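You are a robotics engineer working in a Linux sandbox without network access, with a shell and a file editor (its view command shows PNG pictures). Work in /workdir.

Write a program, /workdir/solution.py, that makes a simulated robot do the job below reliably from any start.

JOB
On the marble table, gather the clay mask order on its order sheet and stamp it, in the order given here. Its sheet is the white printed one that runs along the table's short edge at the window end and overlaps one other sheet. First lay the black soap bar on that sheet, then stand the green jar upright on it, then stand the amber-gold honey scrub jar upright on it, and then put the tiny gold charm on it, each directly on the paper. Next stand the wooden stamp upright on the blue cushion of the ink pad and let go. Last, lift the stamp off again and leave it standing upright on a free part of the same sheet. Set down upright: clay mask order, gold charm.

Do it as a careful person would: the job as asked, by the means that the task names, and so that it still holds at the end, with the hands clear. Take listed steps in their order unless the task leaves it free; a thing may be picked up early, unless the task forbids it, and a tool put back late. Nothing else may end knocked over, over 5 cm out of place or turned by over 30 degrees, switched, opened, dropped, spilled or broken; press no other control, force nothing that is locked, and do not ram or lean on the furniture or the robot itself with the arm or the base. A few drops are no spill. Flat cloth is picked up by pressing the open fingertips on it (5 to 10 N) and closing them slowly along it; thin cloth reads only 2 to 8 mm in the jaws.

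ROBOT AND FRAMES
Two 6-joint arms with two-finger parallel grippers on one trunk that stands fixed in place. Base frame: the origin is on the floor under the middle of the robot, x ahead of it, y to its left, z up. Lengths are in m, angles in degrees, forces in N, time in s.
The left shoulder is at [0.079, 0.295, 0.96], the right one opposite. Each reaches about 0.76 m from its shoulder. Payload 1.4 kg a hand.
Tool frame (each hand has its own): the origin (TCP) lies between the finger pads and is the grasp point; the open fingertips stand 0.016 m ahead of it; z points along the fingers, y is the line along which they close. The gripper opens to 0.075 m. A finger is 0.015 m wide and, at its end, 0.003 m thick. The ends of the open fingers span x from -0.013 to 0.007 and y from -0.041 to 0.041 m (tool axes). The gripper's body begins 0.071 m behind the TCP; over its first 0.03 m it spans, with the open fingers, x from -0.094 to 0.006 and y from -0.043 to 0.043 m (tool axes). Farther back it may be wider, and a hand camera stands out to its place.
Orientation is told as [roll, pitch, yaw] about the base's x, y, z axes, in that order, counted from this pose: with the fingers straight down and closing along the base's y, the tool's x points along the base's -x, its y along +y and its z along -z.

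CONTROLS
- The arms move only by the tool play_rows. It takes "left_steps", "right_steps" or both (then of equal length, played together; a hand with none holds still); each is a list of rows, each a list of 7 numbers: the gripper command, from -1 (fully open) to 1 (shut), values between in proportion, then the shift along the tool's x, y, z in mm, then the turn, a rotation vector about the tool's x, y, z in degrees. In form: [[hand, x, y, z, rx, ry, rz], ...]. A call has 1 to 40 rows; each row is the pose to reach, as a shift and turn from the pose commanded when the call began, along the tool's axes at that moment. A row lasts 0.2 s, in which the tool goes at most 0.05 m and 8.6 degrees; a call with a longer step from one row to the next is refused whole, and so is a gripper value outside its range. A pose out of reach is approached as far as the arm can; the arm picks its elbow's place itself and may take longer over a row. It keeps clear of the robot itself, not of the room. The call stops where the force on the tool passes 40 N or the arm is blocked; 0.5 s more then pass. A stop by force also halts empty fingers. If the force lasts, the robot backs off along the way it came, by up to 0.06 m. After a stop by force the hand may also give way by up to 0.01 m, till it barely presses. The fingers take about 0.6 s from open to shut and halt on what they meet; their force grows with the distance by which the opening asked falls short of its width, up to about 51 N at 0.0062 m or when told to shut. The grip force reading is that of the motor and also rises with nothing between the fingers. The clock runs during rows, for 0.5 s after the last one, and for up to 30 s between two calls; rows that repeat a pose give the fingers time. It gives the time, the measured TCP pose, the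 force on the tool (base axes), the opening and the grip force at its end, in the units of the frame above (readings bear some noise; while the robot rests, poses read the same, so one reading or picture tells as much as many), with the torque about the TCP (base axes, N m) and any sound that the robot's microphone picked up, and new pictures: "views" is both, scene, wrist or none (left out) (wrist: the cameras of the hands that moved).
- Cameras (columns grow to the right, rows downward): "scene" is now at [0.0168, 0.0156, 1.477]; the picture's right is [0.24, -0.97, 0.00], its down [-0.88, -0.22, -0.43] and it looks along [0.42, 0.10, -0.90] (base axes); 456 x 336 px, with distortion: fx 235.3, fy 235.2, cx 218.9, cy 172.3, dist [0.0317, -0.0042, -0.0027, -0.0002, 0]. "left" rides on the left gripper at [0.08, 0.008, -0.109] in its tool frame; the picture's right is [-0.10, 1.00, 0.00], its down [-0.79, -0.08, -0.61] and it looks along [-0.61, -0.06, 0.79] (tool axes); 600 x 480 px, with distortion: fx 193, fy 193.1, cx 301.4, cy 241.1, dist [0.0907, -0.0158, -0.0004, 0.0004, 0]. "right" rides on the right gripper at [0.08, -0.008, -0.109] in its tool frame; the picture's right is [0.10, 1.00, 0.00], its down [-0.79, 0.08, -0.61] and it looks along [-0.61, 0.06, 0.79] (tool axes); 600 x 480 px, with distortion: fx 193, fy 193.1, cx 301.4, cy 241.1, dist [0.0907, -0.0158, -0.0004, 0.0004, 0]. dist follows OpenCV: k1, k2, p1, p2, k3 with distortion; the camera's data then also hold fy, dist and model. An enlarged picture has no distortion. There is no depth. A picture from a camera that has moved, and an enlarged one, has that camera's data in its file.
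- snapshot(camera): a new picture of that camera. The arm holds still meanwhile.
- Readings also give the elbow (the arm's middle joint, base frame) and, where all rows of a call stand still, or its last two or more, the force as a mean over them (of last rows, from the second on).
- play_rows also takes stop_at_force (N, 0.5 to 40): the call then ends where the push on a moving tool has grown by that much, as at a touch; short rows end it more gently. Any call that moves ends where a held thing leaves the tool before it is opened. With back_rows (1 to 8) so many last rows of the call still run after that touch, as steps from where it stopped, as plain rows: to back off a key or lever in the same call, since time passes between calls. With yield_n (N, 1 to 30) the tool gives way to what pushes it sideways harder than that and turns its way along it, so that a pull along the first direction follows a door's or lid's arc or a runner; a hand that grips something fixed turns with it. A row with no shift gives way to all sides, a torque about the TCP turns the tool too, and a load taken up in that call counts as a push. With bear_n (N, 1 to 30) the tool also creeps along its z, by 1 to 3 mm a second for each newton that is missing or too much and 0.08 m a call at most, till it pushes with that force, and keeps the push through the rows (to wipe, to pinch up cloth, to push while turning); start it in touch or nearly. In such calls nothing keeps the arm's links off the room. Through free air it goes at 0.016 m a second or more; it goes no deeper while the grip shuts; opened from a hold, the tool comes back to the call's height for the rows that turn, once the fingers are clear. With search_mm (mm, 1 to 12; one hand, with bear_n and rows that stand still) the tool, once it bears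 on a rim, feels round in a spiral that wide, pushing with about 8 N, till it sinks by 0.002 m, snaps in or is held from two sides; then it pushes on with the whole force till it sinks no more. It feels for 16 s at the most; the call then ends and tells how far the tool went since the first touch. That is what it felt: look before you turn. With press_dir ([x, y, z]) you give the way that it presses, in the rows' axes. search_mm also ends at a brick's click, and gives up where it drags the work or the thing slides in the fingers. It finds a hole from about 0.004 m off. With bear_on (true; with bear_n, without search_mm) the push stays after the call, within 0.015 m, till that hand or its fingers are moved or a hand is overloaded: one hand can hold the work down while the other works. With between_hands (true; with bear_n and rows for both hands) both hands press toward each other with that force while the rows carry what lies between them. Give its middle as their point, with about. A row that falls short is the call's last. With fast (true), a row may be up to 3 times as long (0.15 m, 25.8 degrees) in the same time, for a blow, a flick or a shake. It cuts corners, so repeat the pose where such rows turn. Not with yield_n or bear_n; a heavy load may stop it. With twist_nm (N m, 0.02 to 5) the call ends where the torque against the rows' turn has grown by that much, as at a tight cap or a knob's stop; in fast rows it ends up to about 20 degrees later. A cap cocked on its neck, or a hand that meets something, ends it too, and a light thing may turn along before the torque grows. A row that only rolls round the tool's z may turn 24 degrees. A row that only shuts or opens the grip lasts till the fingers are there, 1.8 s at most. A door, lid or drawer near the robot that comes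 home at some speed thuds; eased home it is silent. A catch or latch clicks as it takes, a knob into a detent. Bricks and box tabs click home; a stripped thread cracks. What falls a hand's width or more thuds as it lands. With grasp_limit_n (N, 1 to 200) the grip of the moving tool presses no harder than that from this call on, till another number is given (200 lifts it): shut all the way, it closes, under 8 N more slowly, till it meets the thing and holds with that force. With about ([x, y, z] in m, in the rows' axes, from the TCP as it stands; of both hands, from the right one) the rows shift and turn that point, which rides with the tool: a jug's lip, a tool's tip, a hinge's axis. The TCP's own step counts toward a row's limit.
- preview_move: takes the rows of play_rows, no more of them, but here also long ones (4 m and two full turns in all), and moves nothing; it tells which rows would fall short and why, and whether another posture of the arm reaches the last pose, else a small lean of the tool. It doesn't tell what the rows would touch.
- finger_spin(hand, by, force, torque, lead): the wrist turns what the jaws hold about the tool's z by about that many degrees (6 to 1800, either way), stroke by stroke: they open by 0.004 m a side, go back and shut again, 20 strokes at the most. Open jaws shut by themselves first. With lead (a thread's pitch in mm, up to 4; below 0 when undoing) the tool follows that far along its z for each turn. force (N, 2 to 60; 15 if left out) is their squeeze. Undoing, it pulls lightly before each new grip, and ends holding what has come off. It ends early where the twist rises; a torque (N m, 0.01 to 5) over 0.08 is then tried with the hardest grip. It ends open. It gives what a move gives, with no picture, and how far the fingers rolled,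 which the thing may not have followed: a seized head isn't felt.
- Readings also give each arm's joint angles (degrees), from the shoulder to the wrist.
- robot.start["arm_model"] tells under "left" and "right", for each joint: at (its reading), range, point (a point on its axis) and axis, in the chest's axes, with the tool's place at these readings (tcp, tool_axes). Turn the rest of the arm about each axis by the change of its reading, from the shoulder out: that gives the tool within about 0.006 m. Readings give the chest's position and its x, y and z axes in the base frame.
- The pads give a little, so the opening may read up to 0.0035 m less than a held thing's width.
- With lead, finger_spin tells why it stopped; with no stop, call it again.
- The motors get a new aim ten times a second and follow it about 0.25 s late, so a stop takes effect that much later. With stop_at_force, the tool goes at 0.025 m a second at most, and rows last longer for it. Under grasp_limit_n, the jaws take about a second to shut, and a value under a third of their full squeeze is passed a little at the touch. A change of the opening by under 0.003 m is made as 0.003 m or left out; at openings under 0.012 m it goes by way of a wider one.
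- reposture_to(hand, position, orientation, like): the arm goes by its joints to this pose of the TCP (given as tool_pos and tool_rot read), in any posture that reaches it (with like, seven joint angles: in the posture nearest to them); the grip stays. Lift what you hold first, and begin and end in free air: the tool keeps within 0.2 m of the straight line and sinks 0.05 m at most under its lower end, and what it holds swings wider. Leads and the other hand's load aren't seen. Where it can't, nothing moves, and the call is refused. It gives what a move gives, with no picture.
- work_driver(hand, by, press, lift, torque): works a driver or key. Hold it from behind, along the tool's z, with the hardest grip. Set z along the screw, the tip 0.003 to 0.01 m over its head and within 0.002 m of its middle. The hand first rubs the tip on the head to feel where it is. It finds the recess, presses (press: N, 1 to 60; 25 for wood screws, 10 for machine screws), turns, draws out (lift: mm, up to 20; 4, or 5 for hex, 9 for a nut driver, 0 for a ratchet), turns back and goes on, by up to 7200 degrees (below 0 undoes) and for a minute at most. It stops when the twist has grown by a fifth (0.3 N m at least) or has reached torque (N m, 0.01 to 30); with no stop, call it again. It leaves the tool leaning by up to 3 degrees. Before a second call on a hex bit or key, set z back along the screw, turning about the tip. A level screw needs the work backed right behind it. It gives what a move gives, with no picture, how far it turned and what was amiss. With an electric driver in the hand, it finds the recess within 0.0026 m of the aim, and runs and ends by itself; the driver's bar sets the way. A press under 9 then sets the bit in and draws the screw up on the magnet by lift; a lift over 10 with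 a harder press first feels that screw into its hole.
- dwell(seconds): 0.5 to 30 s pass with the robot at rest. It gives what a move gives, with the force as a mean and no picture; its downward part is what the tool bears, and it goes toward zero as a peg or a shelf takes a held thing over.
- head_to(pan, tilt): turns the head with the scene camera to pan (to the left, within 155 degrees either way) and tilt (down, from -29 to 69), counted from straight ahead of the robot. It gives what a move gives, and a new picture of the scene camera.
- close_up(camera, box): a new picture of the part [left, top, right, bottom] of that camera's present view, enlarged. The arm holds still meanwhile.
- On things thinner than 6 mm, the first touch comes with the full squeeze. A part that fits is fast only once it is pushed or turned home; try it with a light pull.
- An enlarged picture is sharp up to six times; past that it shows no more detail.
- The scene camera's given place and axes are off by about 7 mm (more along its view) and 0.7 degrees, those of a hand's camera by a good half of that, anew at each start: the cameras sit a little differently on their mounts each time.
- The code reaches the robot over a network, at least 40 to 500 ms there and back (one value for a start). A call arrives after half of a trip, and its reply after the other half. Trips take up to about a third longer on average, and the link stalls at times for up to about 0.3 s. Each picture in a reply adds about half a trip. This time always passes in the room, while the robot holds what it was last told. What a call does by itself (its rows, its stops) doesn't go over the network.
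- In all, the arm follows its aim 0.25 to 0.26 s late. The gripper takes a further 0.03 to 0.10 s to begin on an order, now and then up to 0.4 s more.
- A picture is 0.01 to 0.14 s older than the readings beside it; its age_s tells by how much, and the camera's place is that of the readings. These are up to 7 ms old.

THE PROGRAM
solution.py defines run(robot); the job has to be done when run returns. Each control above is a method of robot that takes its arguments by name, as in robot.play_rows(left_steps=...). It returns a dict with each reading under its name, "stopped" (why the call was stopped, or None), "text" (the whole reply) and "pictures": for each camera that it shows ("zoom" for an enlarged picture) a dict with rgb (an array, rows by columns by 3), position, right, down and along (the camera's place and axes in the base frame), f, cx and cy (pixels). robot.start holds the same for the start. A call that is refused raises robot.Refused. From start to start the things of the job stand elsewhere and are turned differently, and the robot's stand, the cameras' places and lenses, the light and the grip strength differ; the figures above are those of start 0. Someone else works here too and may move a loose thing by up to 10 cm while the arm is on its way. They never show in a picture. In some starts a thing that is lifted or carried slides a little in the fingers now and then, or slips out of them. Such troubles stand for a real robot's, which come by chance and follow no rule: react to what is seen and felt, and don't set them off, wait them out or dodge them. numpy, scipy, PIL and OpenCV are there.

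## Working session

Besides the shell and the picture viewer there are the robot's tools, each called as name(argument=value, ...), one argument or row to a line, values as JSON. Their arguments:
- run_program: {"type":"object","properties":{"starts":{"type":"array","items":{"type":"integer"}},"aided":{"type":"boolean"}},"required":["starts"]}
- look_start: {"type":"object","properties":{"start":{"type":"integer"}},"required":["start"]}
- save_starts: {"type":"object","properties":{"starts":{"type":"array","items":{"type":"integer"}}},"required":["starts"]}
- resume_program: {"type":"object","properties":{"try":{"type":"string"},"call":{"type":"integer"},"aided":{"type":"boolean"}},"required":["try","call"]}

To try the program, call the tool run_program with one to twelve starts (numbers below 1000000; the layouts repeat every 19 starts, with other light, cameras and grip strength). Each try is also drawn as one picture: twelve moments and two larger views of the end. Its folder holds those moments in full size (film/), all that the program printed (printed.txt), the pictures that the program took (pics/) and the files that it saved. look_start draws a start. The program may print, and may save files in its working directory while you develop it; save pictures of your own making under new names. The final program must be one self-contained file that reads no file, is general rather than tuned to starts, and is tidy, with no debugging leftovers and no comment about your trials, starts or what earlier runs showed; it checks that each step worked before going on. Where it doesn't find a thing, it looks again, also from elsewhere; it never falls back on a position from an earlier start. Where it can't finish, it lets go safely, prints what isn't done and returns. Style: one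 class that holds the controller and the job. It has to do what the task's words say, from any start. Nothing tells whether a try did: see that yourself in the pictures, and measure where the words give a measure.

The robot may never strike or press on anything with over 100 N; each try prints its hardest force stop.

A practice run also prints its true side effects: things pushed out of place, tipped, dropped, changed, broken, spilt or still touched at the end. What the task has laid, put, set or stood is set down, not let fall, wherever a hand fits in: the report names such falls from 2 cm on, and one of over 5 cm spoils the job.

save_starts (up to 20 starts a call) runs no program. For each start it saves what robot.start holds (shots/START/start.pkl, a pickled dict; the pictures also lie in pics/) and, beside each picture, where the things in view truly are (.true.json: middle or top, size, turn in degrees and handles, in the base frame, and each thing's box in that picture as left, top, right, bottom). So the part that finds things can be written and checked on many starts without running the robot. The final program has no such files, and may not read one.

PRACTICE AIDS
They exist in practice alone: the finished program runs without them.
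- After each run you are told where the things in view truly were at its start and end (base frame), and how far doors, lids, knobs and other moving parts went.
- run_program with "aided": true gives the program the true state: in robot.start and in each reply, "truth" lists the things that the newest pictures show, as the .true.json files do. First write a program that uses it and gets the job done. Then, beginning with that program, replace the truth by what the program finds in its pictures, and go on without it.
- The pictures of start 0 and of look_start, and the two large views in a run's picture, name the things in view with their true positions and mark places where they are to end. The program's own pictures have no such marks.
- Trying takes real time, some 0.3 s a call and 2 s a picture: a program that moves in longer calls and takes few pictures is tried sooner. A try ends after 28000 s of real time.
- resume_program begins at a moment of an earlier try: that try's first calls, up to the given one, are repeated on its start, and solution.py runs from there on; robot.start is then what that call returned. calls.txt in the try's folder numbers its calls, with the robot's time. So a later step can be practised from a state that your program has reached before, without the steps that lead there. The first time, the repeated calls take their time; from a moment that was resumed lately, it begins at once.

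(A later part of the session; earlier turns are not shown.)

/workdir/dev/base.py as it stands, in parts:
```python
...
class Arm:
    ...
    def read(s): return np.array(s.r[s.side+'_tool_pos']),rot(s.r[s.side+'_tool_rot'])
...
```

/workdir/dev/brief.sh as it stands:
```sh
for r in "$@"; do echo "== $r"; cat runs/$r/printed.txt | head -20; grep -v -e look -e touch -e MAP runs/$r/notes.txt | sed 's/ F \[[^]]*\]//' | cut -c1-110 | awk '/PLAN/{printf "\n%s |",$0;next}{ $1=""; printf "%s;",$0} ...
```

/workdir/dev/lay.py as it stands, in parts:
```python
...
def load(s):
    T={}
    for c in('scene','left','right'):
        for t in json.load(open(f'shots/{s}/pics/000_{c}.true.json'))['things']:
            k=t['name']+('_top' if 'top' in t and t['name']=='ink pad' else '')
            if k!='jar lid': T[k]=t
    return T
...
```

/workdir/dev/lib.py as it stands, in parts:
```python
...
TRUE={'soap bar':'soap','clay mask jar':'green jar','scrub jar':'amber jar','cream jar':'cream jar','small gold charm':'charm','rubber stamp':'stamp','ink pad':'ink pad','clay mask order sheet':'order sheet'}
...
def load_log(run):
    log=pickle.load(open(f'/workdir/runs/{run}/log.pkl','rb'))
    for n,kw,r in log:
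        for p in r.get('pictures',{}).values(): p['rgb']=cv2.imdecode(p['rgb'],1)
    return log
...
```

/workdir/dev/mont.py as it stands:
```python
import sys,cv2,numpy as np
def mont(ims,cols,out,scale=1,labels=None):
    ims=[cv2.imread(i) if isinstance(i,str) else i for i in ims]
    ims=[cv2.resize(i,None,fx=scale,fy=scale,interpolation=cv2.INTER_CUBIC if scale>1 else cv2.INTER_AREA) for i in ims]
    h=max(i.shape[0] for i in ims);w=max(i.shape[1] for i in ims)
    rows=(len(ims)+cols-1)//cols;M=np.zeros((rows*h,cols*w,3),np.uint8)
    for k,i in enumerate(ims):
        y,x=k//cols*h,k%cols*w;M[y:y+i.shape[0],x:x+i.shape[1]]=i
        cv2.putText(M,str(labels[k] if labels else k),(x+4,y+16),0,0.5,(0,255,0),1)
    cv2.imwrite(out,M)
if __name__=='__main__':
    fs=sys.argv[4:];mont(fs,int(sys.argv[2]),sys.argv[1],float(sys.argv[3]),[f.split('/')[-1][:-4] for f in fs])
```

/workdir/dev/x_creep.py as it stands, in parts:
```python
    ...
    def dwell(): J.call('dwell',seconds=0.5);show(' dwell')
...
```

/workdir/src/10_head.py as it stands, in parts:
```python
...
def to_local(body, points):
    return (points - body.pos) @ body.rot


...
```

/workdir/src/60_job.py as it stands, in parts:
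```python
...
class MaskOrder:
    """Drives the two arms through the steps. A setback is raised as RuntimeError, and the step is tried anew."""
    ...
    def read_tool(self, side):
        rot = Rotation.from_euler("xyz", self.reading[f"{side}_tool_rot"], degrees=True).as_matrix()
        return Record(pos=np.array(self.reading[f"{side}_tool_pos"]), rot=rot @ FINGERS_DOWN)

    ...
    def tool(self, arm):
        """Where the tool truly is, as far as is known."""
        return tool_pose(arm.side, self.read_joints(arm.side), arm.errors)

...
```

```bash
cd /workdir && bash dev/brief.sh 014_start{20,22,23,25,27,29,30}; grep -e MAP runs/014_start30/notes.txt | cut -c1-220
```

```text
== 014_start20

[27] PLAN soap right cost 3.4 tilt 48 to [659.89 -83.45] | at[5.2 0.7 7.9] w 0.075 0.0; at[ 1.2 1. -0.8] w 0.075 0.0; grip[4.7 0.5 0.4] w 0.0548 21.3; down[ 1.3 2.2 -2. ] w 0.0548 21.6; open[ 2.5 4.3 -1.1] w 0.0748 0.1;
[55] PLAN green jar left cost 0.8 tilt 41 to [602.08 -22.67] | at[-0.1 -0.2 0.1] w 0.075 0.1; grip[-1.7 -0.8 -1.3] w 0.0522 21.5; down[ 4.8 -3. 1.4] w 0.052 22.0; open[ 7.8 -4.4 3.5] w 0.075 0.1;
[78] PLAN amber jar left cost 0.8 tilt 30 to [596.94 121.75] | at[-0.9 1.3 -0.2] w 0.075 0.1; grip[ 0.2 0.4 -1.2] w 0.0524 20.6; down[ 3.3 -1.5 -1.3] w 0.0524 20.8; open[ 5.1 -2.3 -1. ] w 0.075 0.0;
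[101] PLAN charm right cost 0.8 tilt 36 to [543.31 4.14] | at[ 0. 0.4 -0.8] w 0.0318 0.1; grip[ 4.1 3.1 -0.5] w 0.0092 24.8; down[2.3 1.4 0.3] w 0.0096 11.9; open[ 3.8 -0.2 1.2] w 0.0316 0.0;
[124] PLAN stamp left cost 1.6 tilt 17 to [347.51 146.46] | at[-0.9 -0.5 -0.5] w 0.0552 0.0; grip[-0.4 -0.1 -1.2] w 0.0274 22.0; down[ 0.8 -0.1 -0.1] w 0.0274 22.0; open[ 0.1 0.5 -1.6] w 0.0554 0.1;
[146] PLAN stamp left cost 0.7 tilt 29 to [538.72 68.71] | at[-0.6 0.5 1.4] w 0.0554 0.0; grip[ 0.5 0.4 -0.1] w 0.0274 22.0; down[ 6. -1.2 -1.5] w 0.0274 22.0; open[ 6.7 -0.7 -3.3] w 0.0554 0.0;
== 014_start22

[23] PLAN soap right cost 3.8 tilt 45 to [639.56 20.74] | at[-2.6 -0.8 -4.3] w 0.0749 0.0; grip[-0.3 -0.2 -4.2] w 0.055 20.2; down[ 2.3 2.3 -1.3] w 0.055 22.2; open[2.6 4.5 0.2] w 0.0749 0.0;
[46] PLAN green jar left cost 0.6 tilt 35 to [594.14 68.49] | at[ 0.6 0.4 -0. ] w 0.0749 0.2; grip[-0. -0.3 -1.9] w 0.0525 21.4; down[ 5.3 -0.3 0.4] w 0.0525 21.1; open[ 7.8 -0.1 2.3] w 0.0749 0.1;
[68] PLAN amber jar left cost 1.2 tilt 27 to [599.71 195.93] | at[-0.1 -1.7 3.3] w 0.0749 0.2; grip[-0.2 -2.3 2.9] w 0.0522 21.3; down[ 4.1 -1.1 -1.8] w 0.0522 21.1; open[ 5.4 -2.5 -0.8] w 0.0749 0.0;
[90] PLAN charm right cost 1.3 tilt 40 to [542.9 84.31] | at[ 2.5 -0.2 -0.6] w 0.032 0.4; grip[ 7.9 2.6 -0.3] w 0.0058 14.6; down[0.9 2.1 0. ] w 0.0058 14.1; open[1.7 2.9 0.6] w 0.0317 0.1;
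[113] PLAN stamp left cost 1.4 tilt 12 to [368.21 233.57] | at[-0.7 -0.2 -0.8] w 0.055 0.0; grip[ 1. 1.4 -2.2] w 0.0272 21.0; down[ 0.5 -0.9 -0.1] w 0.0272 21.3; open[ 0.6 -1.2 0.4] w 0.0554 0.1;
[135] PLAN stamp left cost 0.6 tilt 21 to [533.49 141.63] | at[ 0.6 -0.5 1.7] w 0.0554 0.1; grip[ 1.4 -0.1 0.6] w 0.0275 22.8; down[ 9.1 -1. -0.6] w 0.0275 21.9; open[ 9. 0.2 -2.4] w 0.0554 0.0;
== 014_start23

[25] PLAN soap right cost 2.3 tilt 48 to [ 607.21 -106.57] | at[1.9 2.6 5.2] w 0.075 0.0; at[2.1 0.1 3.5] w 0.075 0.0; grip[ 6.6 -0.3 6.5] w 0.055 21.5; down[ 2.8 2.9 -1.2] w 0.055 21.6; open[ 1. 4.4 -4. ] w 0.075 0.1;
[52] PLAN green jar left cost 0.7 tilt 37 to [553.82 -56.57] | at[-2.1 -0.7 1.3] w 0.075 0.0; grip[-1.9 -0.1 -0.2] w 0.052 21.5; down[ 3.1 -1.7 -1.2] w 0.052 21.5; open[ 4.4 -2.2 -0.3] w 0.075 0.1;
[74] PLAN amber jar left cost 0.8 tilt 23 to [559.09 79.09] | at[-0. 0.4 0.3] w 0.075 0.1; grip[-0.1 -1. -0.8] w 0.052 20.9; down[ 3.7 -0.9 -0.5] w 0.052 21.0; open[ 6.8 -1.5 -0.7] w 0.075 0.1;
[97] PLAN charm right cost 1.0 tilt 38 to [495.48 -28.8 ] | at[-1.1 -0.6 -0.4] w 0.0318 0.0; grip[ 5. 0.3 -0.2] w 0.0057 13.8; down[ 2.9 0.2 -0.6] w 0.0057 14.0; open[ 4.5 0.4 -0.1] w 0.0318 0.2;
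[120] PLAN stamp right cost 2.6 tilt 44 to [281.07 142.09] | at[ 1.1 -2.2 1.3] w 0.0548 0.0; grip[ 1.9 -1.9 -2.5] w 0.0272 21.5; down[ 1.2 2.4 -1.6] w 0.0272 21.8; open[ 0.6 3. -1.7] w 0.0553 0.0;
[142] PLAN stamp left cost 0.8 tilt 17 to [482.09 24.11] | at[-0.6 0.7 1.1] w 0.055 0.0; grip[-2.3 1. -1.2] w 0.0272 22.1; down[ 2.8 0.3 -1.6] w 0.0272 21.9; open[ 4. -0.1 -1.6] w 0.0553 0.1;
== 014_start25

[21] PLAN soap right cost 2.5 tilt 48 to [613.16 -29.15] | at[-0. 1.1 0.8] w 0.0749 0.1; grip[ 1.1 2.3 -0.1] w 0.0551 21.0; down[2.3 3.6 0. ] w 0.0551 20.6; open[4.3 6. 1.2] w 0.0749 0.1;
[43] PLAN green jar left cost 1.0 tilt 29 to [557.4 150.38] | at[-0.6 0.8 0.2] w 0.0749 0.1; grip[-1.9 0.4 -3.6] w 0.0518 21.5; down[ 4. -1.1 -0.4] w 0.0518 21.9; open[ 4.5 -0.6 -0.6] w 0.0749 0.1;
[66] PLAN amber jar left cost 0.5 tilt 31 to [546.82 40.28] | at[-0.4 0.1 0.3] w 0.0749 0.0; grip[-1.7 -0.4 -2.3] w 0.0518 23.0; down[ 4.1 -2.5 1.1] w 0.0518 23.0; open[ 6.2 -3.5 1.5] w 0.0746 0.1;
[88] PLAN charm right cost 1.0 tilt 38 to [497.61 126.11] | at[ 3.1 -1.8 -0.9] w 0.032 0.2; grip[ 5.1 1.6 -0.7] w 0.0059 46.2; down[ 2.1 2.2 -0.6] w 0.0066 14.7; open[3.6 3.4 0.4] w 0.0323 0.0;
[111] PLAN stamp left cost 2.1 tilt 31 to [332.46 154.22] | at[ 0.3 -0.2 1.4] w 0.0548 0.0; grip[ 0.5 -0. -0.6] w 0.0274 23.5; down[ 5. -6.2 0.8] w 0.0274 23.1; open[ 5.3 -7.4 0.6] w 0.0554 0.1;
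[133] PLAN stamp left cost 0.8 tilt 14 to [506.4 85.18] | at[-0.6 0.7 1.4] w 0.0554 0.1; grip[ 0.4 1.6 -0.8] w 0.0271 22.1; down[-0.7 -0.5 -2.4] w 0.0271 21.6; open[-1.8 0.5 -6.1] w 0.0551 0.1;
== 014_start27

[25] PLAN soap right cost 18.1 tilt 48 to [622.11 -31.01] | at[2.8 1.9 2.6] w 0.0749 0.1; grip[4.4 1.3 5.2] w 0.057 23.3; down[ 3.3 2.1 -0.3] w 0.057 23.3; open[5.6 4.4 2.1] w 0.0749 0.1;
[47] PLAN green jar left cost 0.5 tilt 30 to [563.28 29.01] | at[ 1.5 -1.8 1.1] w 0.0749 0.0; grip[ 1.3 -2.1 0.7] w 0.0521 24.7; down[ 3. -1.8 -0. ] w 0.0521 24.7; open[ 3.9 -1.4 -1. ] w 0.0749 0.0;
[69] PLAN amber jar left cost 0.7 tilt 27 to [573.11 156.2 ] | at[-0.8 -0. 1.2] w 0.0749 0.0; grip[ 0.1 -0.5 -0.3] w 0.0521 24.7; down[ 3.4 -1.2 -1. ] w 0.0521 24.4; open[ 4.7 -1.7 -0.6] w 0.0749 0.1;
[91] PLAN charm right cost 1.3 tilt 38 to [504.9 123.01] | at[-1.1 1.9 -0.7] w 0.0319 0.0; grip[ 3.8 3.5 -0.2] w 0.0061 30.4; down[ 2.4 2.7 -0.7] w 0.0061 30.4; open[ 3.3 4.1 -0.7] w 0.0323 0.1;
[114] PLAN stamp left cost 1.9 tilt 40 to [396.42 101.2 ] | at[ 0. -2.1 0.9] w 0.0551 0.1; grip[ 0.6 -1.1 0.8] w 0.0277 23.4; down[ 4.7 -5.8 0.3] w 0.0277 24.4; open[ 4.6 -7.7 1.1] w 0.0547 0.1;
[136] PLAN stamp left cost 0.4 tilt 15 to [513.06 80.58] | at[ 0.1 -0.9 2.1] w 0.0547 0.0; grip[ 0.5 -0.1 0.8] w 0.0277 25.3; down[ 4.7 0.5 -1.2] w 0.0277 24.9; open[ 3.8 2.2 -4.5] w 0.0547 0.1;
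== 014_start29

[23] PLAN soap right cost 2.3 tilt 40 to [586.74 -72.62] | at[0.6 1.3 1.1] w 0.075 0.1; grip[1.4 0.7 0.9] w 0.0549 22.7; down[6.4 3.3 3.3] w 0.0549 23.7; open[10.6 5.8 9. ] w 0.075 0.1;
[45] PLAN green jar left cost 0.4 tilt 31 to [536.33 -18.97] | at[ 1. -0.2 -0.4] w 0.075 0.0; grip[ 0.6 0.1 -2.4] w 0.0524 24.3; down[ 4.5 -2.3 0. ] w 0.0524 24.3; open[ 5.7 -2.7 -0.8] w 0.075 0.0;
[68] PLAN amber jar left cost 0.7 tilt 16 to [532.15 125.47] | at[-0.7 0.2 -0.3] w 0.075 0.0; grip[-1. 1.2 -1.9] w 0.0524 23.5; down[ 1.9 -1.8 -2.1] w 0.0524 23.2; open[ 2. -2.6 -2.6] w 0.075 0.1;
[91] PLAN charm right cost 1.0 tilt 23 to [444.81 43.17] | at[-0.5 0.4 -0.4] w 0.0319 0.1; grip[ 0.9 3. -0.6] w 0.0087 9.0; down[1.7 1.8 1.1] w 0.0062 11.3; open[2.6 0.3 0.5] w 0.0322 0.1;
[114] PLAN stamp right cost 2.1 tilt 42 to [268.91 114.1 ] | at[ 0.1 -0.5 0.7] w 0.0552 0.1; grip[ 0.4 -1.4 -4.8] w 0.0274 23.3; down[ 1.5 4.3 -1.3] w 0.0274 23.8; open[ 1.7 5.1 -1.9] w 0.0554 0.1;
[137] PLAN stamp left cost 0.8 tilt 14 to [494.65 43.14] | at[ 0.4 -1.3 1.1] w 0.0549 0.0; grip[ 0.6 -1.7 0.5] w 0.0274 24.5; down[ 1.6 1.2 -1.6] w 0.0274 23.9; open[ 1.2 3.8 -5.2] w 0.0552 0.0;
== 014_start30
Setback: the soap is not where it was.
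Setback: there is no way to bring the green jar to the order sheet.
Setback: there is no way to bring the green jar to the order sheet.
Setback: there is no way to bring the green jar to the order sheet.
Setback: there is no way to bring the green jar to the order sheet.
Not done: the green jar onto the order sheet.

[23] PLAN soap right cost 6.4 tilt 45 to [624.88 -66.01] | the soap is not where it was;
[34] PLAN soap right cost 4.5 tilt 31 to [625.15 -53.98] | at[0.8 0.3 1.6] w 0.075 0.0; grip[-0.6 0.1 -1.5] w 0.0559 21.2; down[ 1.9 5. -1.8] w 0.0553 21.7; open[ 1.5 7.6 -1.5] w 0.075 0.0;
[56] PLAN green jar left cost 1.2 tilt 40 to [664.54 115.72] | at[ 0. -2.1 -0.3] w 0.075 0.0; grip[-1. -0.9 -0.4] w 0.0526 20.7; down[ 5.6 -0.2 0.3] w 0.0526 20.8; open[ 7.9 -0. 0.5] w 0.0746 0.1;
[78] PLAN amber jar right cost 1.3 tilt 49 to [639.31 44.15] | at[1.3 1. 2.3] w 0.075 0.1; grip[ 0.3 -0.6 -0.8] w 0.0524 20.2; down[2.5 3.7 0.1] w 0.0524 20.8; open[5.4 6.4 3.4] w 0.075 0.1;
[101] PLAN charm right cost 1.8 tilt 38 to [591.3 45.18] | at[ 0.3 -0. -0.3] w 0.0321 0.1; grip[5.7 2.9 2. ] w 0.0062 39.0; down[ 2.7 3. -1.1] w 0.0062 38.7; open[ 2.7 6.4 -1.8] w 0.0321 0.0;
[124] PLAN stamp left cost 1.7 tilt 38 to [516.46 304.96] | at[ 0.1 -2.3 3.9] w 0.0554 0.0; grip[ 0.5 -2.2 2.9] w 0.028 22.1; down[ 4.6 -0.1 0.2] w 0.028 21.3; open[ 4.7 -0.4 -1.6] w 0.055 0.0;
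[146] PLAN stamp left cost 1.4 tilt 39 to [604.67 116.15] | at[0.5 0.1 0.3] w 0.055 0.0; grip[0.7 0.4 0.2] w 0.0276 21.6; down[ 6.2 0.2 -0.7] w 0.0274 21.0; open[ 7.9 1.3 -0.5] w 0.0545 0.1; there is no way to bring the green jar to the order sheet; there is no way to bring the green jar to the order sheet; there is no way to bring the green jar to the order sheet; there is no way to bring the green jar to the order sheet;
[7] MAP ink p(516,305 0.82 0.6) green(522,11 0.84 0.9) amber(522,100 0.80 0.8) cream(824,315 0.85 0.9) soap(546,-239 0.89 1.0) stamp(674,266 0.86 1.0) charm(550,-112 0.90 1.0) sheet 1.0
[34] MAP ink p(516,305 1.10 0.7) green(522,11 1.10 0.9) amber(522,100 1.05 0.8) cream(824,315 1.11 0.9) soap(523,-299 0.88 1.0) stamp(674,266 1.11 1.0) charm(550,-112 1.20 1.0) sheet 1.0
[56] MAP ink p(516,305 1.10 0.7) green(522,11 1.09 0.9) amber(522,100 1.05 0.9) cream(824,315 1.11 0.9) soap(619,-44 1.19 1.0) stamp(674,266 1.11 1.0) charm(550,-112 1.19 1.0) sheet 1.0
[78] MAP ink p(516,305 1.10 0.7) green(674,114 1.23 0.9) amber(522,101 1.06 0.8) cream(824,315 1.11 0.9) soap(619,-44 1.20 1.0) stamp(674,266 1.11 1.0) charm(550,-112 1.21 1.0) sheet 1.0
[101] MAP ink p(516,305 1.10 0.6) green(674,114 1.17 0.8) amber(645,48 1.14 0.8) cream(824,315 1.11 0.9) soap(619,-44 1.20 1.0) stamp(674,266 1.11 1.0) charm(550,-112 1.19 1.0) sheet 1.0
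[124] MAP ink p(516,305 1.10 0.6) green(674,113 1.18 0.8) amber(645,48 1.14 0.8) cream(824,315 1.11 0.9) soap(619,-44 1.21 1.0) stamp(674,266 1.11 1.0) charm(592,50 1.02 1.0) sheet 1.0
[146] MAP ink p(518,305 0.85 0.7) green(674,113 1.18 0.8) amber(645,48 1.14 0.8) cream(824,315 1.11 0.9) soap(619,-44 1.20 1.0) stamp(521,306 0.93 0.9) charm(592,49 1.04 1.0) sheet 1.0
[168] MAP ink p(519,304 1.12 0.6) green(827,316 0.61 0.9) amber(645,48 1.14 0.8) cream(824,315 1.11 0.9) soap(619,-44 1.20 1.0) stamp(613,115 1.00 0.9) charm(593,49 1.02 1.0) sheet 1.0
[173] MAP ink p(519,304 1.12 0.6) green(825,316 0.80 0.8) amber(645,48 1.14 0.8) cream(824,315 1.11 0.9) soap(619,-44 1.21 1.0) stamp(613,115 1.01 0.9) charm(592,50 1.02 1.0) sheet 1.0
[178] MAP ink p(519,304 1.12 0.6) green(824,315 0.80 0.9) amber(645,48 1.14 0.8) cream(824,315 1.12 0.9) soap(619,-44 1.21 1.0) stamp(613,115 1.00 0.9) charm(593,49 1.02 1.0) sheet 1.0
[183] MAP ink p(519,304 1.12 0.6) green(824,315 0.81 1.0) amber(645,48 1.14 0.8) cream(824,315 1.11 0.9) soap(619,-44 1.21 1.0) stamp(613,116 1.00 0.9) charm(592,50 1.00 1.0) sheet 1.0
[188] MAP ink p(519,304 1.12 0.6) green(824,315 0.80 0.9) amber(645,48 1.14 0.8) cream(824,315 1.11 0.9) soap(619,-44 1.21 1.0) stamp(613,116 1.01 0.9) charm(593,49 1.01 1.0) sheet 1.0
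```

```bash
cd /workdir && sed -n 33,42p runs/014_start28/calls.txt | cut -c1-200; cat > /tmp/show.py <<'E'
exec(open('/workdir/dev/lib.py').read())
log=load_log('014_start28')
for i in (37,38):
    n,kw,r=log[i];print(np.round(kw['right_steps'],2).tolist());print(r['text']);print([t for t in r['truth'] if 'soap' in t['name'] or 'clay mask order' in t['name']])
E
python3 /tmp/show.py
```

```text
33 76.8 s play_rows
34 76.8 s snapshot
35 78.3 s play_rows
36 79.7 s play_rows
37 81.7 s play_rows
38 82.9 s play_rows
39 85.9 s play_rows
40 93.0 s play_rows
41 93.1 s snapshot
42 93.2 s close_up
[[1.0, 0.73, -0.03, 1.03, -0.0, 0.0, 0.0], [1.0, 2.19, -0.08, 3.09, -0.0, 0.0, 0.0], [1.0, 4.01, -0.14, 5.66, -0.0, 0.0, 0.0], [1.0, 5.83, -0.2, 8.23, -0.0, 0.0, 0.0], [1.0, 7.65, -0.27, 10.8, -0.0, 0.0, 0.0], [1.0, 9.11, -0.32, 12.86, -0.0, 0.0, 0.0], [1.0, 9.84, -0.34, 13.88, -0.0, 0.0, 0.0]]
clock: 81.7
left_tool_pos: [0.2192, 0.498, 0.9989]
left_tool_rot: [-0.2, 0.2, 46.0]
left_force: [1.0, 0.4, 0.7]
left_wrist_torque: [0.03, -0.01, 0.02]
left_opening: 0.0749
left_grip_force: 0.0
left_joint angles: [-50.5, 5.9, 0.0, 94.1, 80.2, 89.8, -4.5]
left_elbow: [0.09, 0.336, 1.223]
right_tool_pos: [0.5689, 0.0184, 0.7842]
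right_tool_rot: [1.2, -35.4, 45.4]
right_force: [-4.1, -2.0, 3.9]
right_wrist_torque: [-0.09, 0.09, -0.01]
right_opening: 0.0547
right_grip_force: 20.9
right_joint angles: [30.2, 64.3, 0.0, 55.1, 26.4, 80.0, -12.6]
right_elbow: [0.2831, -0.1702, 1.074]
right joints allow a turn about the tool's z of: [130.0, -100.0]
chest position: [0.0, 0.0, 0.96]
chest axes: [[1.0, 0.0, 0.0], [0.0, 1.0, 0.0], [0.0, 0.0, 1.0]]
head pan, tilt: [0.0, 52.0]
[{'name': 'soap bar', 'centre': [0.572, 0.016, 0.773], 'size': [0.08, 0.055, 0.024], 'yaw': -133.0, 'tilt': 1, 'foot_top_z': [0.76, 0.786]}, {'name': 'clay mask order sheet', 'centre': [0.565, 0.093, 0.76], 'corners': [[0.593, -0.087, 0.76], [0.744, 0.059, 0.76], [0.537, 0.272, 0.76], [0.386, 0.126, 0.76]], 'top_z': 0.76, 'own_corners': [[0.537, 0.272, 0.76], [0.386, 0.126, 0.76], [0.593, -0.087, 0.76], [0.744, 0.059, 0.76]], 'lies_open': 1.0}]
[[-1.0, -6.88, -1.31, -3.64, 0.49, -0.91, -0.22], [-1.0, -6.79, -1.3, -3.59, 0.48, -0.9, -0.22], [-1.0, -6.79, -1.3, -3.59, 0.48, -0.9, -0.22]]
clock: 82.9
left_tool_pos: [0.2193, 0.498, 0.9989]
left_tool_rot: [-0.2, 0.2, 46.0]
left_force: [0.7, -0.1, 0.2]
left_wrist_torque: [0.04, 0.02, 0.03]
left_opening: 0.0749
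left_grip_force: 0.0
left_joint angles: [-50.5, 5.9, 0.0, 94.2, 80.2, 89.8, -4.5]
left_elbow: [0.09, 0.336, 1.223]
right_tool_pos: [0.5708, 0.0202, 0.7858]
right_tool_rot: [1.1, -36.0, 45.6]
right_force: [-6.6, -3.7, -0.1]
right_wrist_torque: [0.02, 0.02, 0.01]
right_opening: 0.0749
right_grip_force: 0.0
right_joint angles: [30.2, 64.3, 0.0, 55.0, 25.9, 80.0, -12.5]
right_elbow: [0.2831, -0.1702, 1.074]
right joints allow a turn about the tool's z of: [130.0, -100.0]
chest position: [0.0, 0.0, 0.96]
chest axes: [[1.0, 0.0, 0.0], [0.0, 1.0, 0.0], [0.0, 0.0, 1.0]]
head pan, tilt: [0.0, 52.0]
[{'name': 'soap bar', 'centre': [0.579, 0.011, 0.788], 'size': [0.08, 0.055, 0.024], 'yaw': -138.0, 'tilt': 90, 'foot_top_z': [0.76, 0.815]}, {'name': 'clay mask order sheet', 'centre': [0.564, 0.096, 0.76], 'corners': [[0.741, 0.058, 0.76], [0.541, 0.276, 0.76], [0.386, 0.134, 0.76], [0.587, -0.084, 0.76]], 'top_z': 0.76, 'own_corners': [[0.541, 0.276, 0.76], [0.386, 0.134, 0.76], [0.587, -0.084, 0.76], [0.741, 0.058, 0.76]], 'lies_open': 1.0}]
```

```bash
cd /workdir && cat > solution.py <<'E'
import numpy as np
def run(robot):
    def show(tag,r):
        print(tag,r['clock'],r['right_opening'],r['right_grip_force'],r['right_tool_pos'],[(t['centre'],t.get('tilt'),t.get('foot_top_z'),t.get('own_corners')) for t in r['truth'] if 'soap' in t['name'] or 'clay mask order' in t['name']])
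    robot.close_up(camera='right',box=[200,160,400,320])
    row=[-6.8,-1.3,-3.6,0.48,-0.9,-0.22]
    r=robot.play_rows(right_steps=[[-1.0]+row]);show('open',r)
    robot.close_up(camera='right',box=[200,160,400,320])
    r=robot.dwell(seconds=0.5);show('dwell',r)
E
```

```text
(no output)
```

resume_program(
  try="014_start28",
  call=37,
  aided=true,
)

```text
start 28: the program ran to its end; ended at 84 s after 4 calls; force stops 0; side effects: none; picture: runs/015_start28/film.png
truly, at the start (base frame, m): soap bar middle [0.656, -0.205, 0.772], turned 170.0 degrees; clay mask order sheet middle [0.563, 0.092, 0.76], its own corners [[0.536, 0.271, 0.76], [0.385, 0.126, 0.76], [0.591, -0.088, 0.76], [0.742, 0.058, 0.76]], 100% lying open; clay mask jar middle [0.46, -0.021, 0.784], turned -135.0 degrees; scrub jar middle [0.396, 0.042, 0.786], turned -135.0 degrees; small gold charm middle [0.555, -0.09, 0.769], turned 61.0 degrees; rubber stamp middle [0.367, 0.306, 0.798], turned 80.0 degrees; ink pad top [0.319, 0.156, 0.774], turned 57.0 degrees; jar lid middle [0.396, 0.042, 0.809], turned -135.0 degrees; ink pad middle [0.289, 0.176, 0.768], turned 57.0 degrees; jar lid middle [0.46, -0.021, 0.805], turned -135.0 degrees; jar lid middle [0.456, 0.407, 0.807], turned -120.0 degrees; cream jar middle [0.456, 0.407, 0.785], turned -120.0 degrees
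truly, at the end (base frame, m): soap bar middle [0.568, 0.02, 0.772], turned -140.0 degrees; clay mask order sheet middle [0.565, 0.093, 0.76], its own corners [[0.538, 0.272, 0.76], [0.386, 0.127, 0.76], [0.592, -0.087, 0.76], [0.743, 0.058, 0.76]], 100% lying open; clay mask jar middle [0.46, -0.021, 0.784], turned -135.0 degrees; scrub jar middle [0.396, 0.042, 0.786], turned -135.0 degrees; small gold charm middle [0.555, -0.09, 0.769], turned 61.0 degrees; rubber stamp middle [0.367, 0.306, 0.798], turned 80.0 degrees; ink pad top [0.319, 0.156, 0.774], turned 57.0 degrees; jar lid middle [0.46, -0.021, 0.805], turned -135.0 degrees; jar lid middle [0.396, 0.042, 0.809], turned -135.0 degrees; bath salts order sheet middle [0.715, 0.16, 0.76], its own corners [[0.68, -0.018, 0.76], [0.894, 0.188, 0.76], [0.749, 0.339, 0.76], [0.535, 0.133, 0.76]], 100% lying open; ink pad middle [0.289, 0.176, 0.768], turned 57.0 degrees; packed mailer middle [0.855, -0.125, 0.782], turned -135.0 degrees; jar lid middle [0.456, 0.407, 0.807], turned -120.0 degrees; cream jar middle [0.456, 0.407, 0.785], turned -120.0 degrees; placemat middle [0.692, 0.399, 0.762], its own corners [[0.608, 0.622, 0.762], [0.544, 0.395, 0.762], [0.62, 0.173, 0.763], [0.817, 0.394, 0.762]], 100% lying open; packed mailer middle [1.004, 0.125, 0.803], turned -135.0 degrees
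open 83.0 0.0749 0.0 [0.5715, 0.0207, 0.7859] [([0.568, 0.02, 0.772], 0, [0.76, 0.784], None), ([0.565, 0.093, 0.76], None, None, [[0.538, 0.272, 0.76], [0.386, 0.127, 0.76], [0.592, -0.087, 0.76], [0.743, 0.058, 0.76]])]
dwell 84.2 0.0749 0.1 [0.5715, 0.0207, 0.7858] [([0.568, 0.02, 0.772], 0, [0.76, 0.784], None), ([0.565, 0.093, 0.76], None, None, [[0.538, 0.272, 0.76], [0.386, 0.127, 0.76], [0.592, -0.087, 0.76], [0.743, 0.058, 0.76]])]
```

```bash
cd /workdir && ls runs/015_start28/pics/*zoom.png | tail -3; python3 dev/mont.py v/a.png 2 1 $(ls runs/015_start28/pics/*zoom.png | tail -2)
```

```text
runs/015_start28/pics/049_zoom.png
runs/015_start28/pics/052_zoom.png
```

View /workdir/v/a.png

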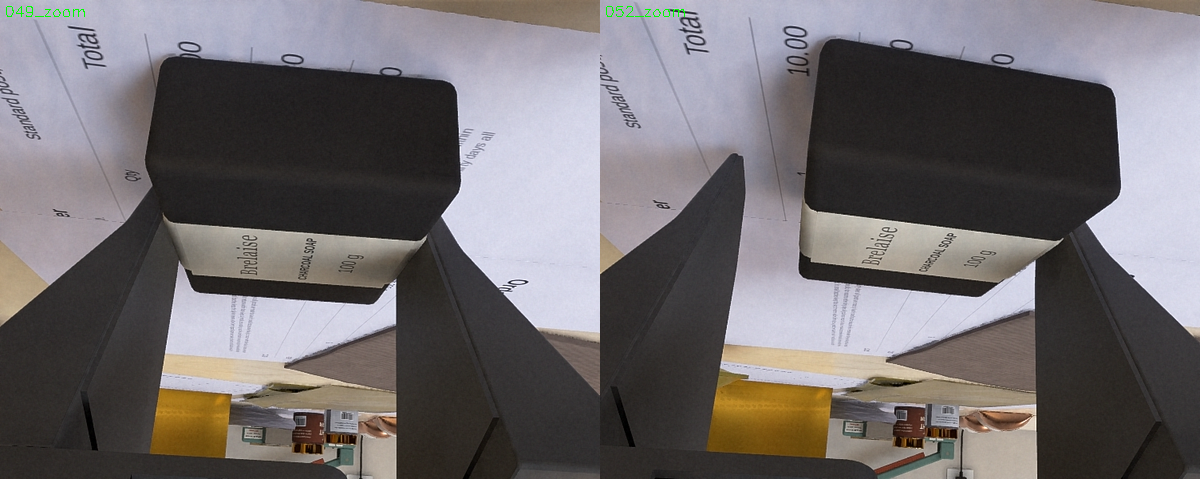

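```bash
cd /workdir && cat > solution.py <<'E'
import numpy as np
def run(robot):
    def show(tag,r):
        print(tag,r['clock'],r['right_opening'],r['right_grip_force'],r['right_tool_pos'],[(t['centre'],t.get('yaw'),t.get('tilt')) if 'soap' in t['name'] else t['own_corners'][0] for t in r['truth'] if 'soap' in t['name'] or 'clay mask order' in t['name']])
    show('dwell',robot.dwell(seconds=2))
    row=[-6.8,-1.3,-3.6,0.48,-0.9,-0.22]
    show('unpress',robot.play_rows(right_steps=[[1.0]+row]))
    for w in (0.050,0.055,0.059,0.065,0.075):
        show(w,robot.play_rows(right_steps=[[1-2*w/0.075]+[0]*6]))
E
```

```text
(no output)
```

resume_program(
  try="014_start28",
  call=37,
  aided=true,
)

```text
start 28: the program ran to its end; ended at 90 s after 7 calls; force stops 0; side effects: none; picture: runs/016_start28/film.png
truly, at the start (base frame, m): soap bar middle [0.656, -0.205, 0.772], turned 170.0 degrees; clay mask order sheet middle [0.563, 0.092, 0.76], its own corners [[0.536, 0.271, 0.76], [0.385, 0.126, 0.76], [0.591, -0.088, 0.76], [0.742, 0.058, 0.76]], 100% lying open; clay mask jar middle [0.46, -0.021, 0.784], turned -135.0 degrees; scrub jar middle [0.396, 0.042, 0.786], turned -135.0 degrees; small gold charm middle [0.555, -0.09, 0.769], turned 61.0 degrees; rubber stamp middle [0.367, 0.306, 0.798], turned 80.0 degrees; ink pad top [0.319, 0.156, 0.774], turned 57.0 degrees; jar lid middle [0.396, 0.042, 0.809], turned -135.0 degrees; ink pad middle [0.289, 0.176, 0.768], turned 57.0 degrees; jar lid middle [0.46, -0.021, 0.805], turned -135.0 degrees; jar lid middle [0.456, 0.407, 0.807], turned -120.0 degrees; cream jar middle [0.456, 0.407, 0.785], turned -120.0 degrees
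truly, at the end (base frame, m): soap bar middle [0.572, 0.015, 0.772], turned -131.0 degrees; clay mask order sheet middle [0.566, 0.092, 0.76], its own corners [[0.537, 0.271, 0.76], [0.387, 0.124, 0.76], [0.595, -0.088, 0.76], [0.745, 0.059, 0.76]], 100% lying open; clay mask jar middle [0.46, -0.021, 0.784], turned -135.0 degrees; scrub jar middle [0.396, 0.042, 0.786], turned -135.0 degrees; small gold charm middle [0.555, -0.09, 0.769], turned 61.0 degrees; rubber stamp middle [0.367, 0.306, 0.798], turned 80.0 degrees; ink pad top [0.319, 0.156, 0.774], turned 57.0 degrees; jar lid middle [0.46, -0.021, 0.805], turned -135.0 degrees; jar lid middle [0.396, 0.042, 0.809], turned -135.0 degrees; bath salts order sheet middle [0.715, 0.16, 0.76], its own corners [[0.681, -0.018, 0.76], [0.894, 0.188, 0.76], [0.749, 0.339, 0.76], [0.535, 0.133, 0.76]], 100% lying open; ink pad middle [0.289, 0.176, 0.768], turned 57.0 degrees; packed mailer middle [0.855, -0.125, 0.782], turned -135.0 degrees; jar lid middle [0.456, 0.407, 0.807], turned -120.0 degrees; cream jar middle [0.456, 0.407, 0.785], turned -120.0 degrees; placemat middle [0.692, 0.399, 0.762], its own corners [[0.608, 0.622, 0.762], [0.544, 0.395, 0.762], [0.62, 0.173, 0.763], [0.817, 0.394, 0.762]], 100% lying open; packed mailer middle [1.004, 0.125, 0.803], turned -135.0 degrees
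dwell 84.2 0.0547 21.2 [0.5686, 0.0189, 0.7844] [([0.572, 0.016, 0.773], -133.0, 1), [0.537, 0.272, 0.76]]
unpress 85.0 0.0547 21.5 [0.5699, 0.0203, 0.7854] [([0.573, 0.017, 0.773], -133.0, 1), [0.537, 0.273, 0.76]]
0.05 85.8 0.0547 20.9 [0.5699, 0.0201, 0.7851] [([0.573, 0.017, 0.773], -133.0, 1), [0.537, 0.273, 0.76]]
0.055 87.1 0.057 0.0 [0.5705, 0.0203, 0.7855] [([0.572, 0.015, 0.772], -131.0, 0), [0.537, 0.271, 0.76]]
0.059 88.4 0.0598 0.1 [0.5718, 0.0209, 0.786] [([0.572, 0.015, 0.772], -131.0, 0), [0.537, 0.271, 0.76]]
0.065 89.3 0.0646 0.0 [0.5717, 0.021, 0.7859] [([0.572, 0.015, 0.772], -131.0, 0), [0.537, 0.271, 0.76]]
0.075 90.1 0.0749 0.0 [0.5719, 0.0206, 0.7858] [([0.572, 0.015, 0.772], -131.0, 0), [0.537, 0.271, 0.76]]
```

```bash
cd /workdir && cat > dev/slip.py <<'E'
"in-hand motion of held things, from aided logs: thing centre in the read tool frame, and tilt"
exec(open('/workdir/dev/lib.py').read())
for run in sys.argv[1:]:
    log=pickle.load(open(f'/workdir/runs/{run}/log.pkl','rb'));J=MaskOrder.__new__(MaskOrder);J.reading=log[0][2];cur=None;out=[]
    for i,(n,kw,r) in enumerate(log):
        J.reading={**J.reading,**r}
        if r.get('stopped'): out.append(f"STOP[{i}] {r['stopped']}")
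        if n!='play_rows': continue
        s='left' if 'left_steps' in kw else 'right';shut=kw[s+'_steps'][-1][0]>0.99;tool=J.read_tool(s)
        T=[t for t in r['truth'] if t['name'] in TRUE and 'tilt' in t]
        if shut and cur is None and T:
            t=min(T,key=lambda t:np.linalg.norm(t['centre']-tool.pos));cur=t['name'];p0=to_local(tool,np.array(t['centre']));tr=[];i0=i
        if cur and shut:
            t=[t for t in T if t['name']==cur]
            if t: tr.append(np.r_[(to_local(tool,np.array(t[0]['centre']))-p0)@tool.rot.T*1000,t[0]['tilt']])
        if cur and not shut:
            tr=np.array(tr);out.append(f"{TRUE[cur][:5]}[{i0}] dz{tr[:,2].min():.0f} t{tr[:,3].max():.0f}");cur=None
    print(run,' | '.join(out))
E
python3 dev/slip.py 011_start{19,24,21,26} 014_start{20,22,23,25,27,28,29,30}
```

```text
011_start19 soap[31] dz-2 t1 | green[55] dz-1 t1 | amber[78] dz-1 t1 | charm[103] dz0 t1 | charm[120] dz-2 t5 | stamp[144] dz-2 t1 | stamp[167] dz-1 t1
011_start24 soap[31] dz-2 t1 | green[54] dz-1 t2 | amber[77] dz-1 t1 | charm[101] dz-7 t1 | stamp[124] dz-3 t2 | stamp[147] dz-2 t2
011_start21 soap[31] dz-2 t1 | green[54] dz-1 t2 | amber[78] dz-1 t1 | charm[103] dz0 t2 | charm[120] dz-5 t3 | stamp[143] dz-2 t1 | stamp[165] dz-7 t5
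011_start26 soap[42] dz-9 t5 | green[64] dz-2 t1 | amber[87] dz-3 t2 | charm[111] dz-2 t6 | stamp[134] dz-1 t4 | stamp[157] dz-2 t1
014_start20 soap[40] dz-2 t2 | green[63] dz-2 t2 | amber[86] dz-1 t1 | charm[110] dz-5 t5 | stamp[132] dz-2 t1 | stamp[154] dz-2 t1
014_start22 soap[31] dz-2 t2 | green[54] dz-1 t1 | amber[76] dz-1 t1 | charm[99] dz-4 t4 | stamp[121] dz-1 t1 | stamp[143] dz-1 t1
014_start23 soap[38] dz-2 t2 | green[60] dz-1 t1 | amber[82] dz-1 t1 | charm[106] dz-3 t1 | stamp[128] dz-3 t1 | stamp[150] dz-2 t2
014_start25 soap[29] dz-3 t2 | green[51] dz-1 t2 | amber[74] dz-1 t1 | charm[97] dz-4 t2 | stamp[119] dz-1 t7 | stamp[141] dz-2 t1
014_start27 soap[33] dz-1 t2 | green[55] dz-1 t1 | amber[77] dz-0 t1 | charm[100] dz-2 t7 | stamp[122] dz-1 t4 | stamp[144] dz-1 t1
014_start28 soap[31] dz-3 t1
014_start29 soap[31] dz-2 t2 | green[53] dz-2 t1 | amber[76] dz-1 t1 | charm[100] dz-8 t1 | stamp[123] dz-2 t1 | stamp[145] dz-1 t1
014_start30 soap[42] dz-10 t2 | green[64] dz-1 t2 | amber[86] dz-3 t2 | charm[110] dz-2 t3 | stamp[132] dz-2 t3 | stamp[154] dz-2 t2
```

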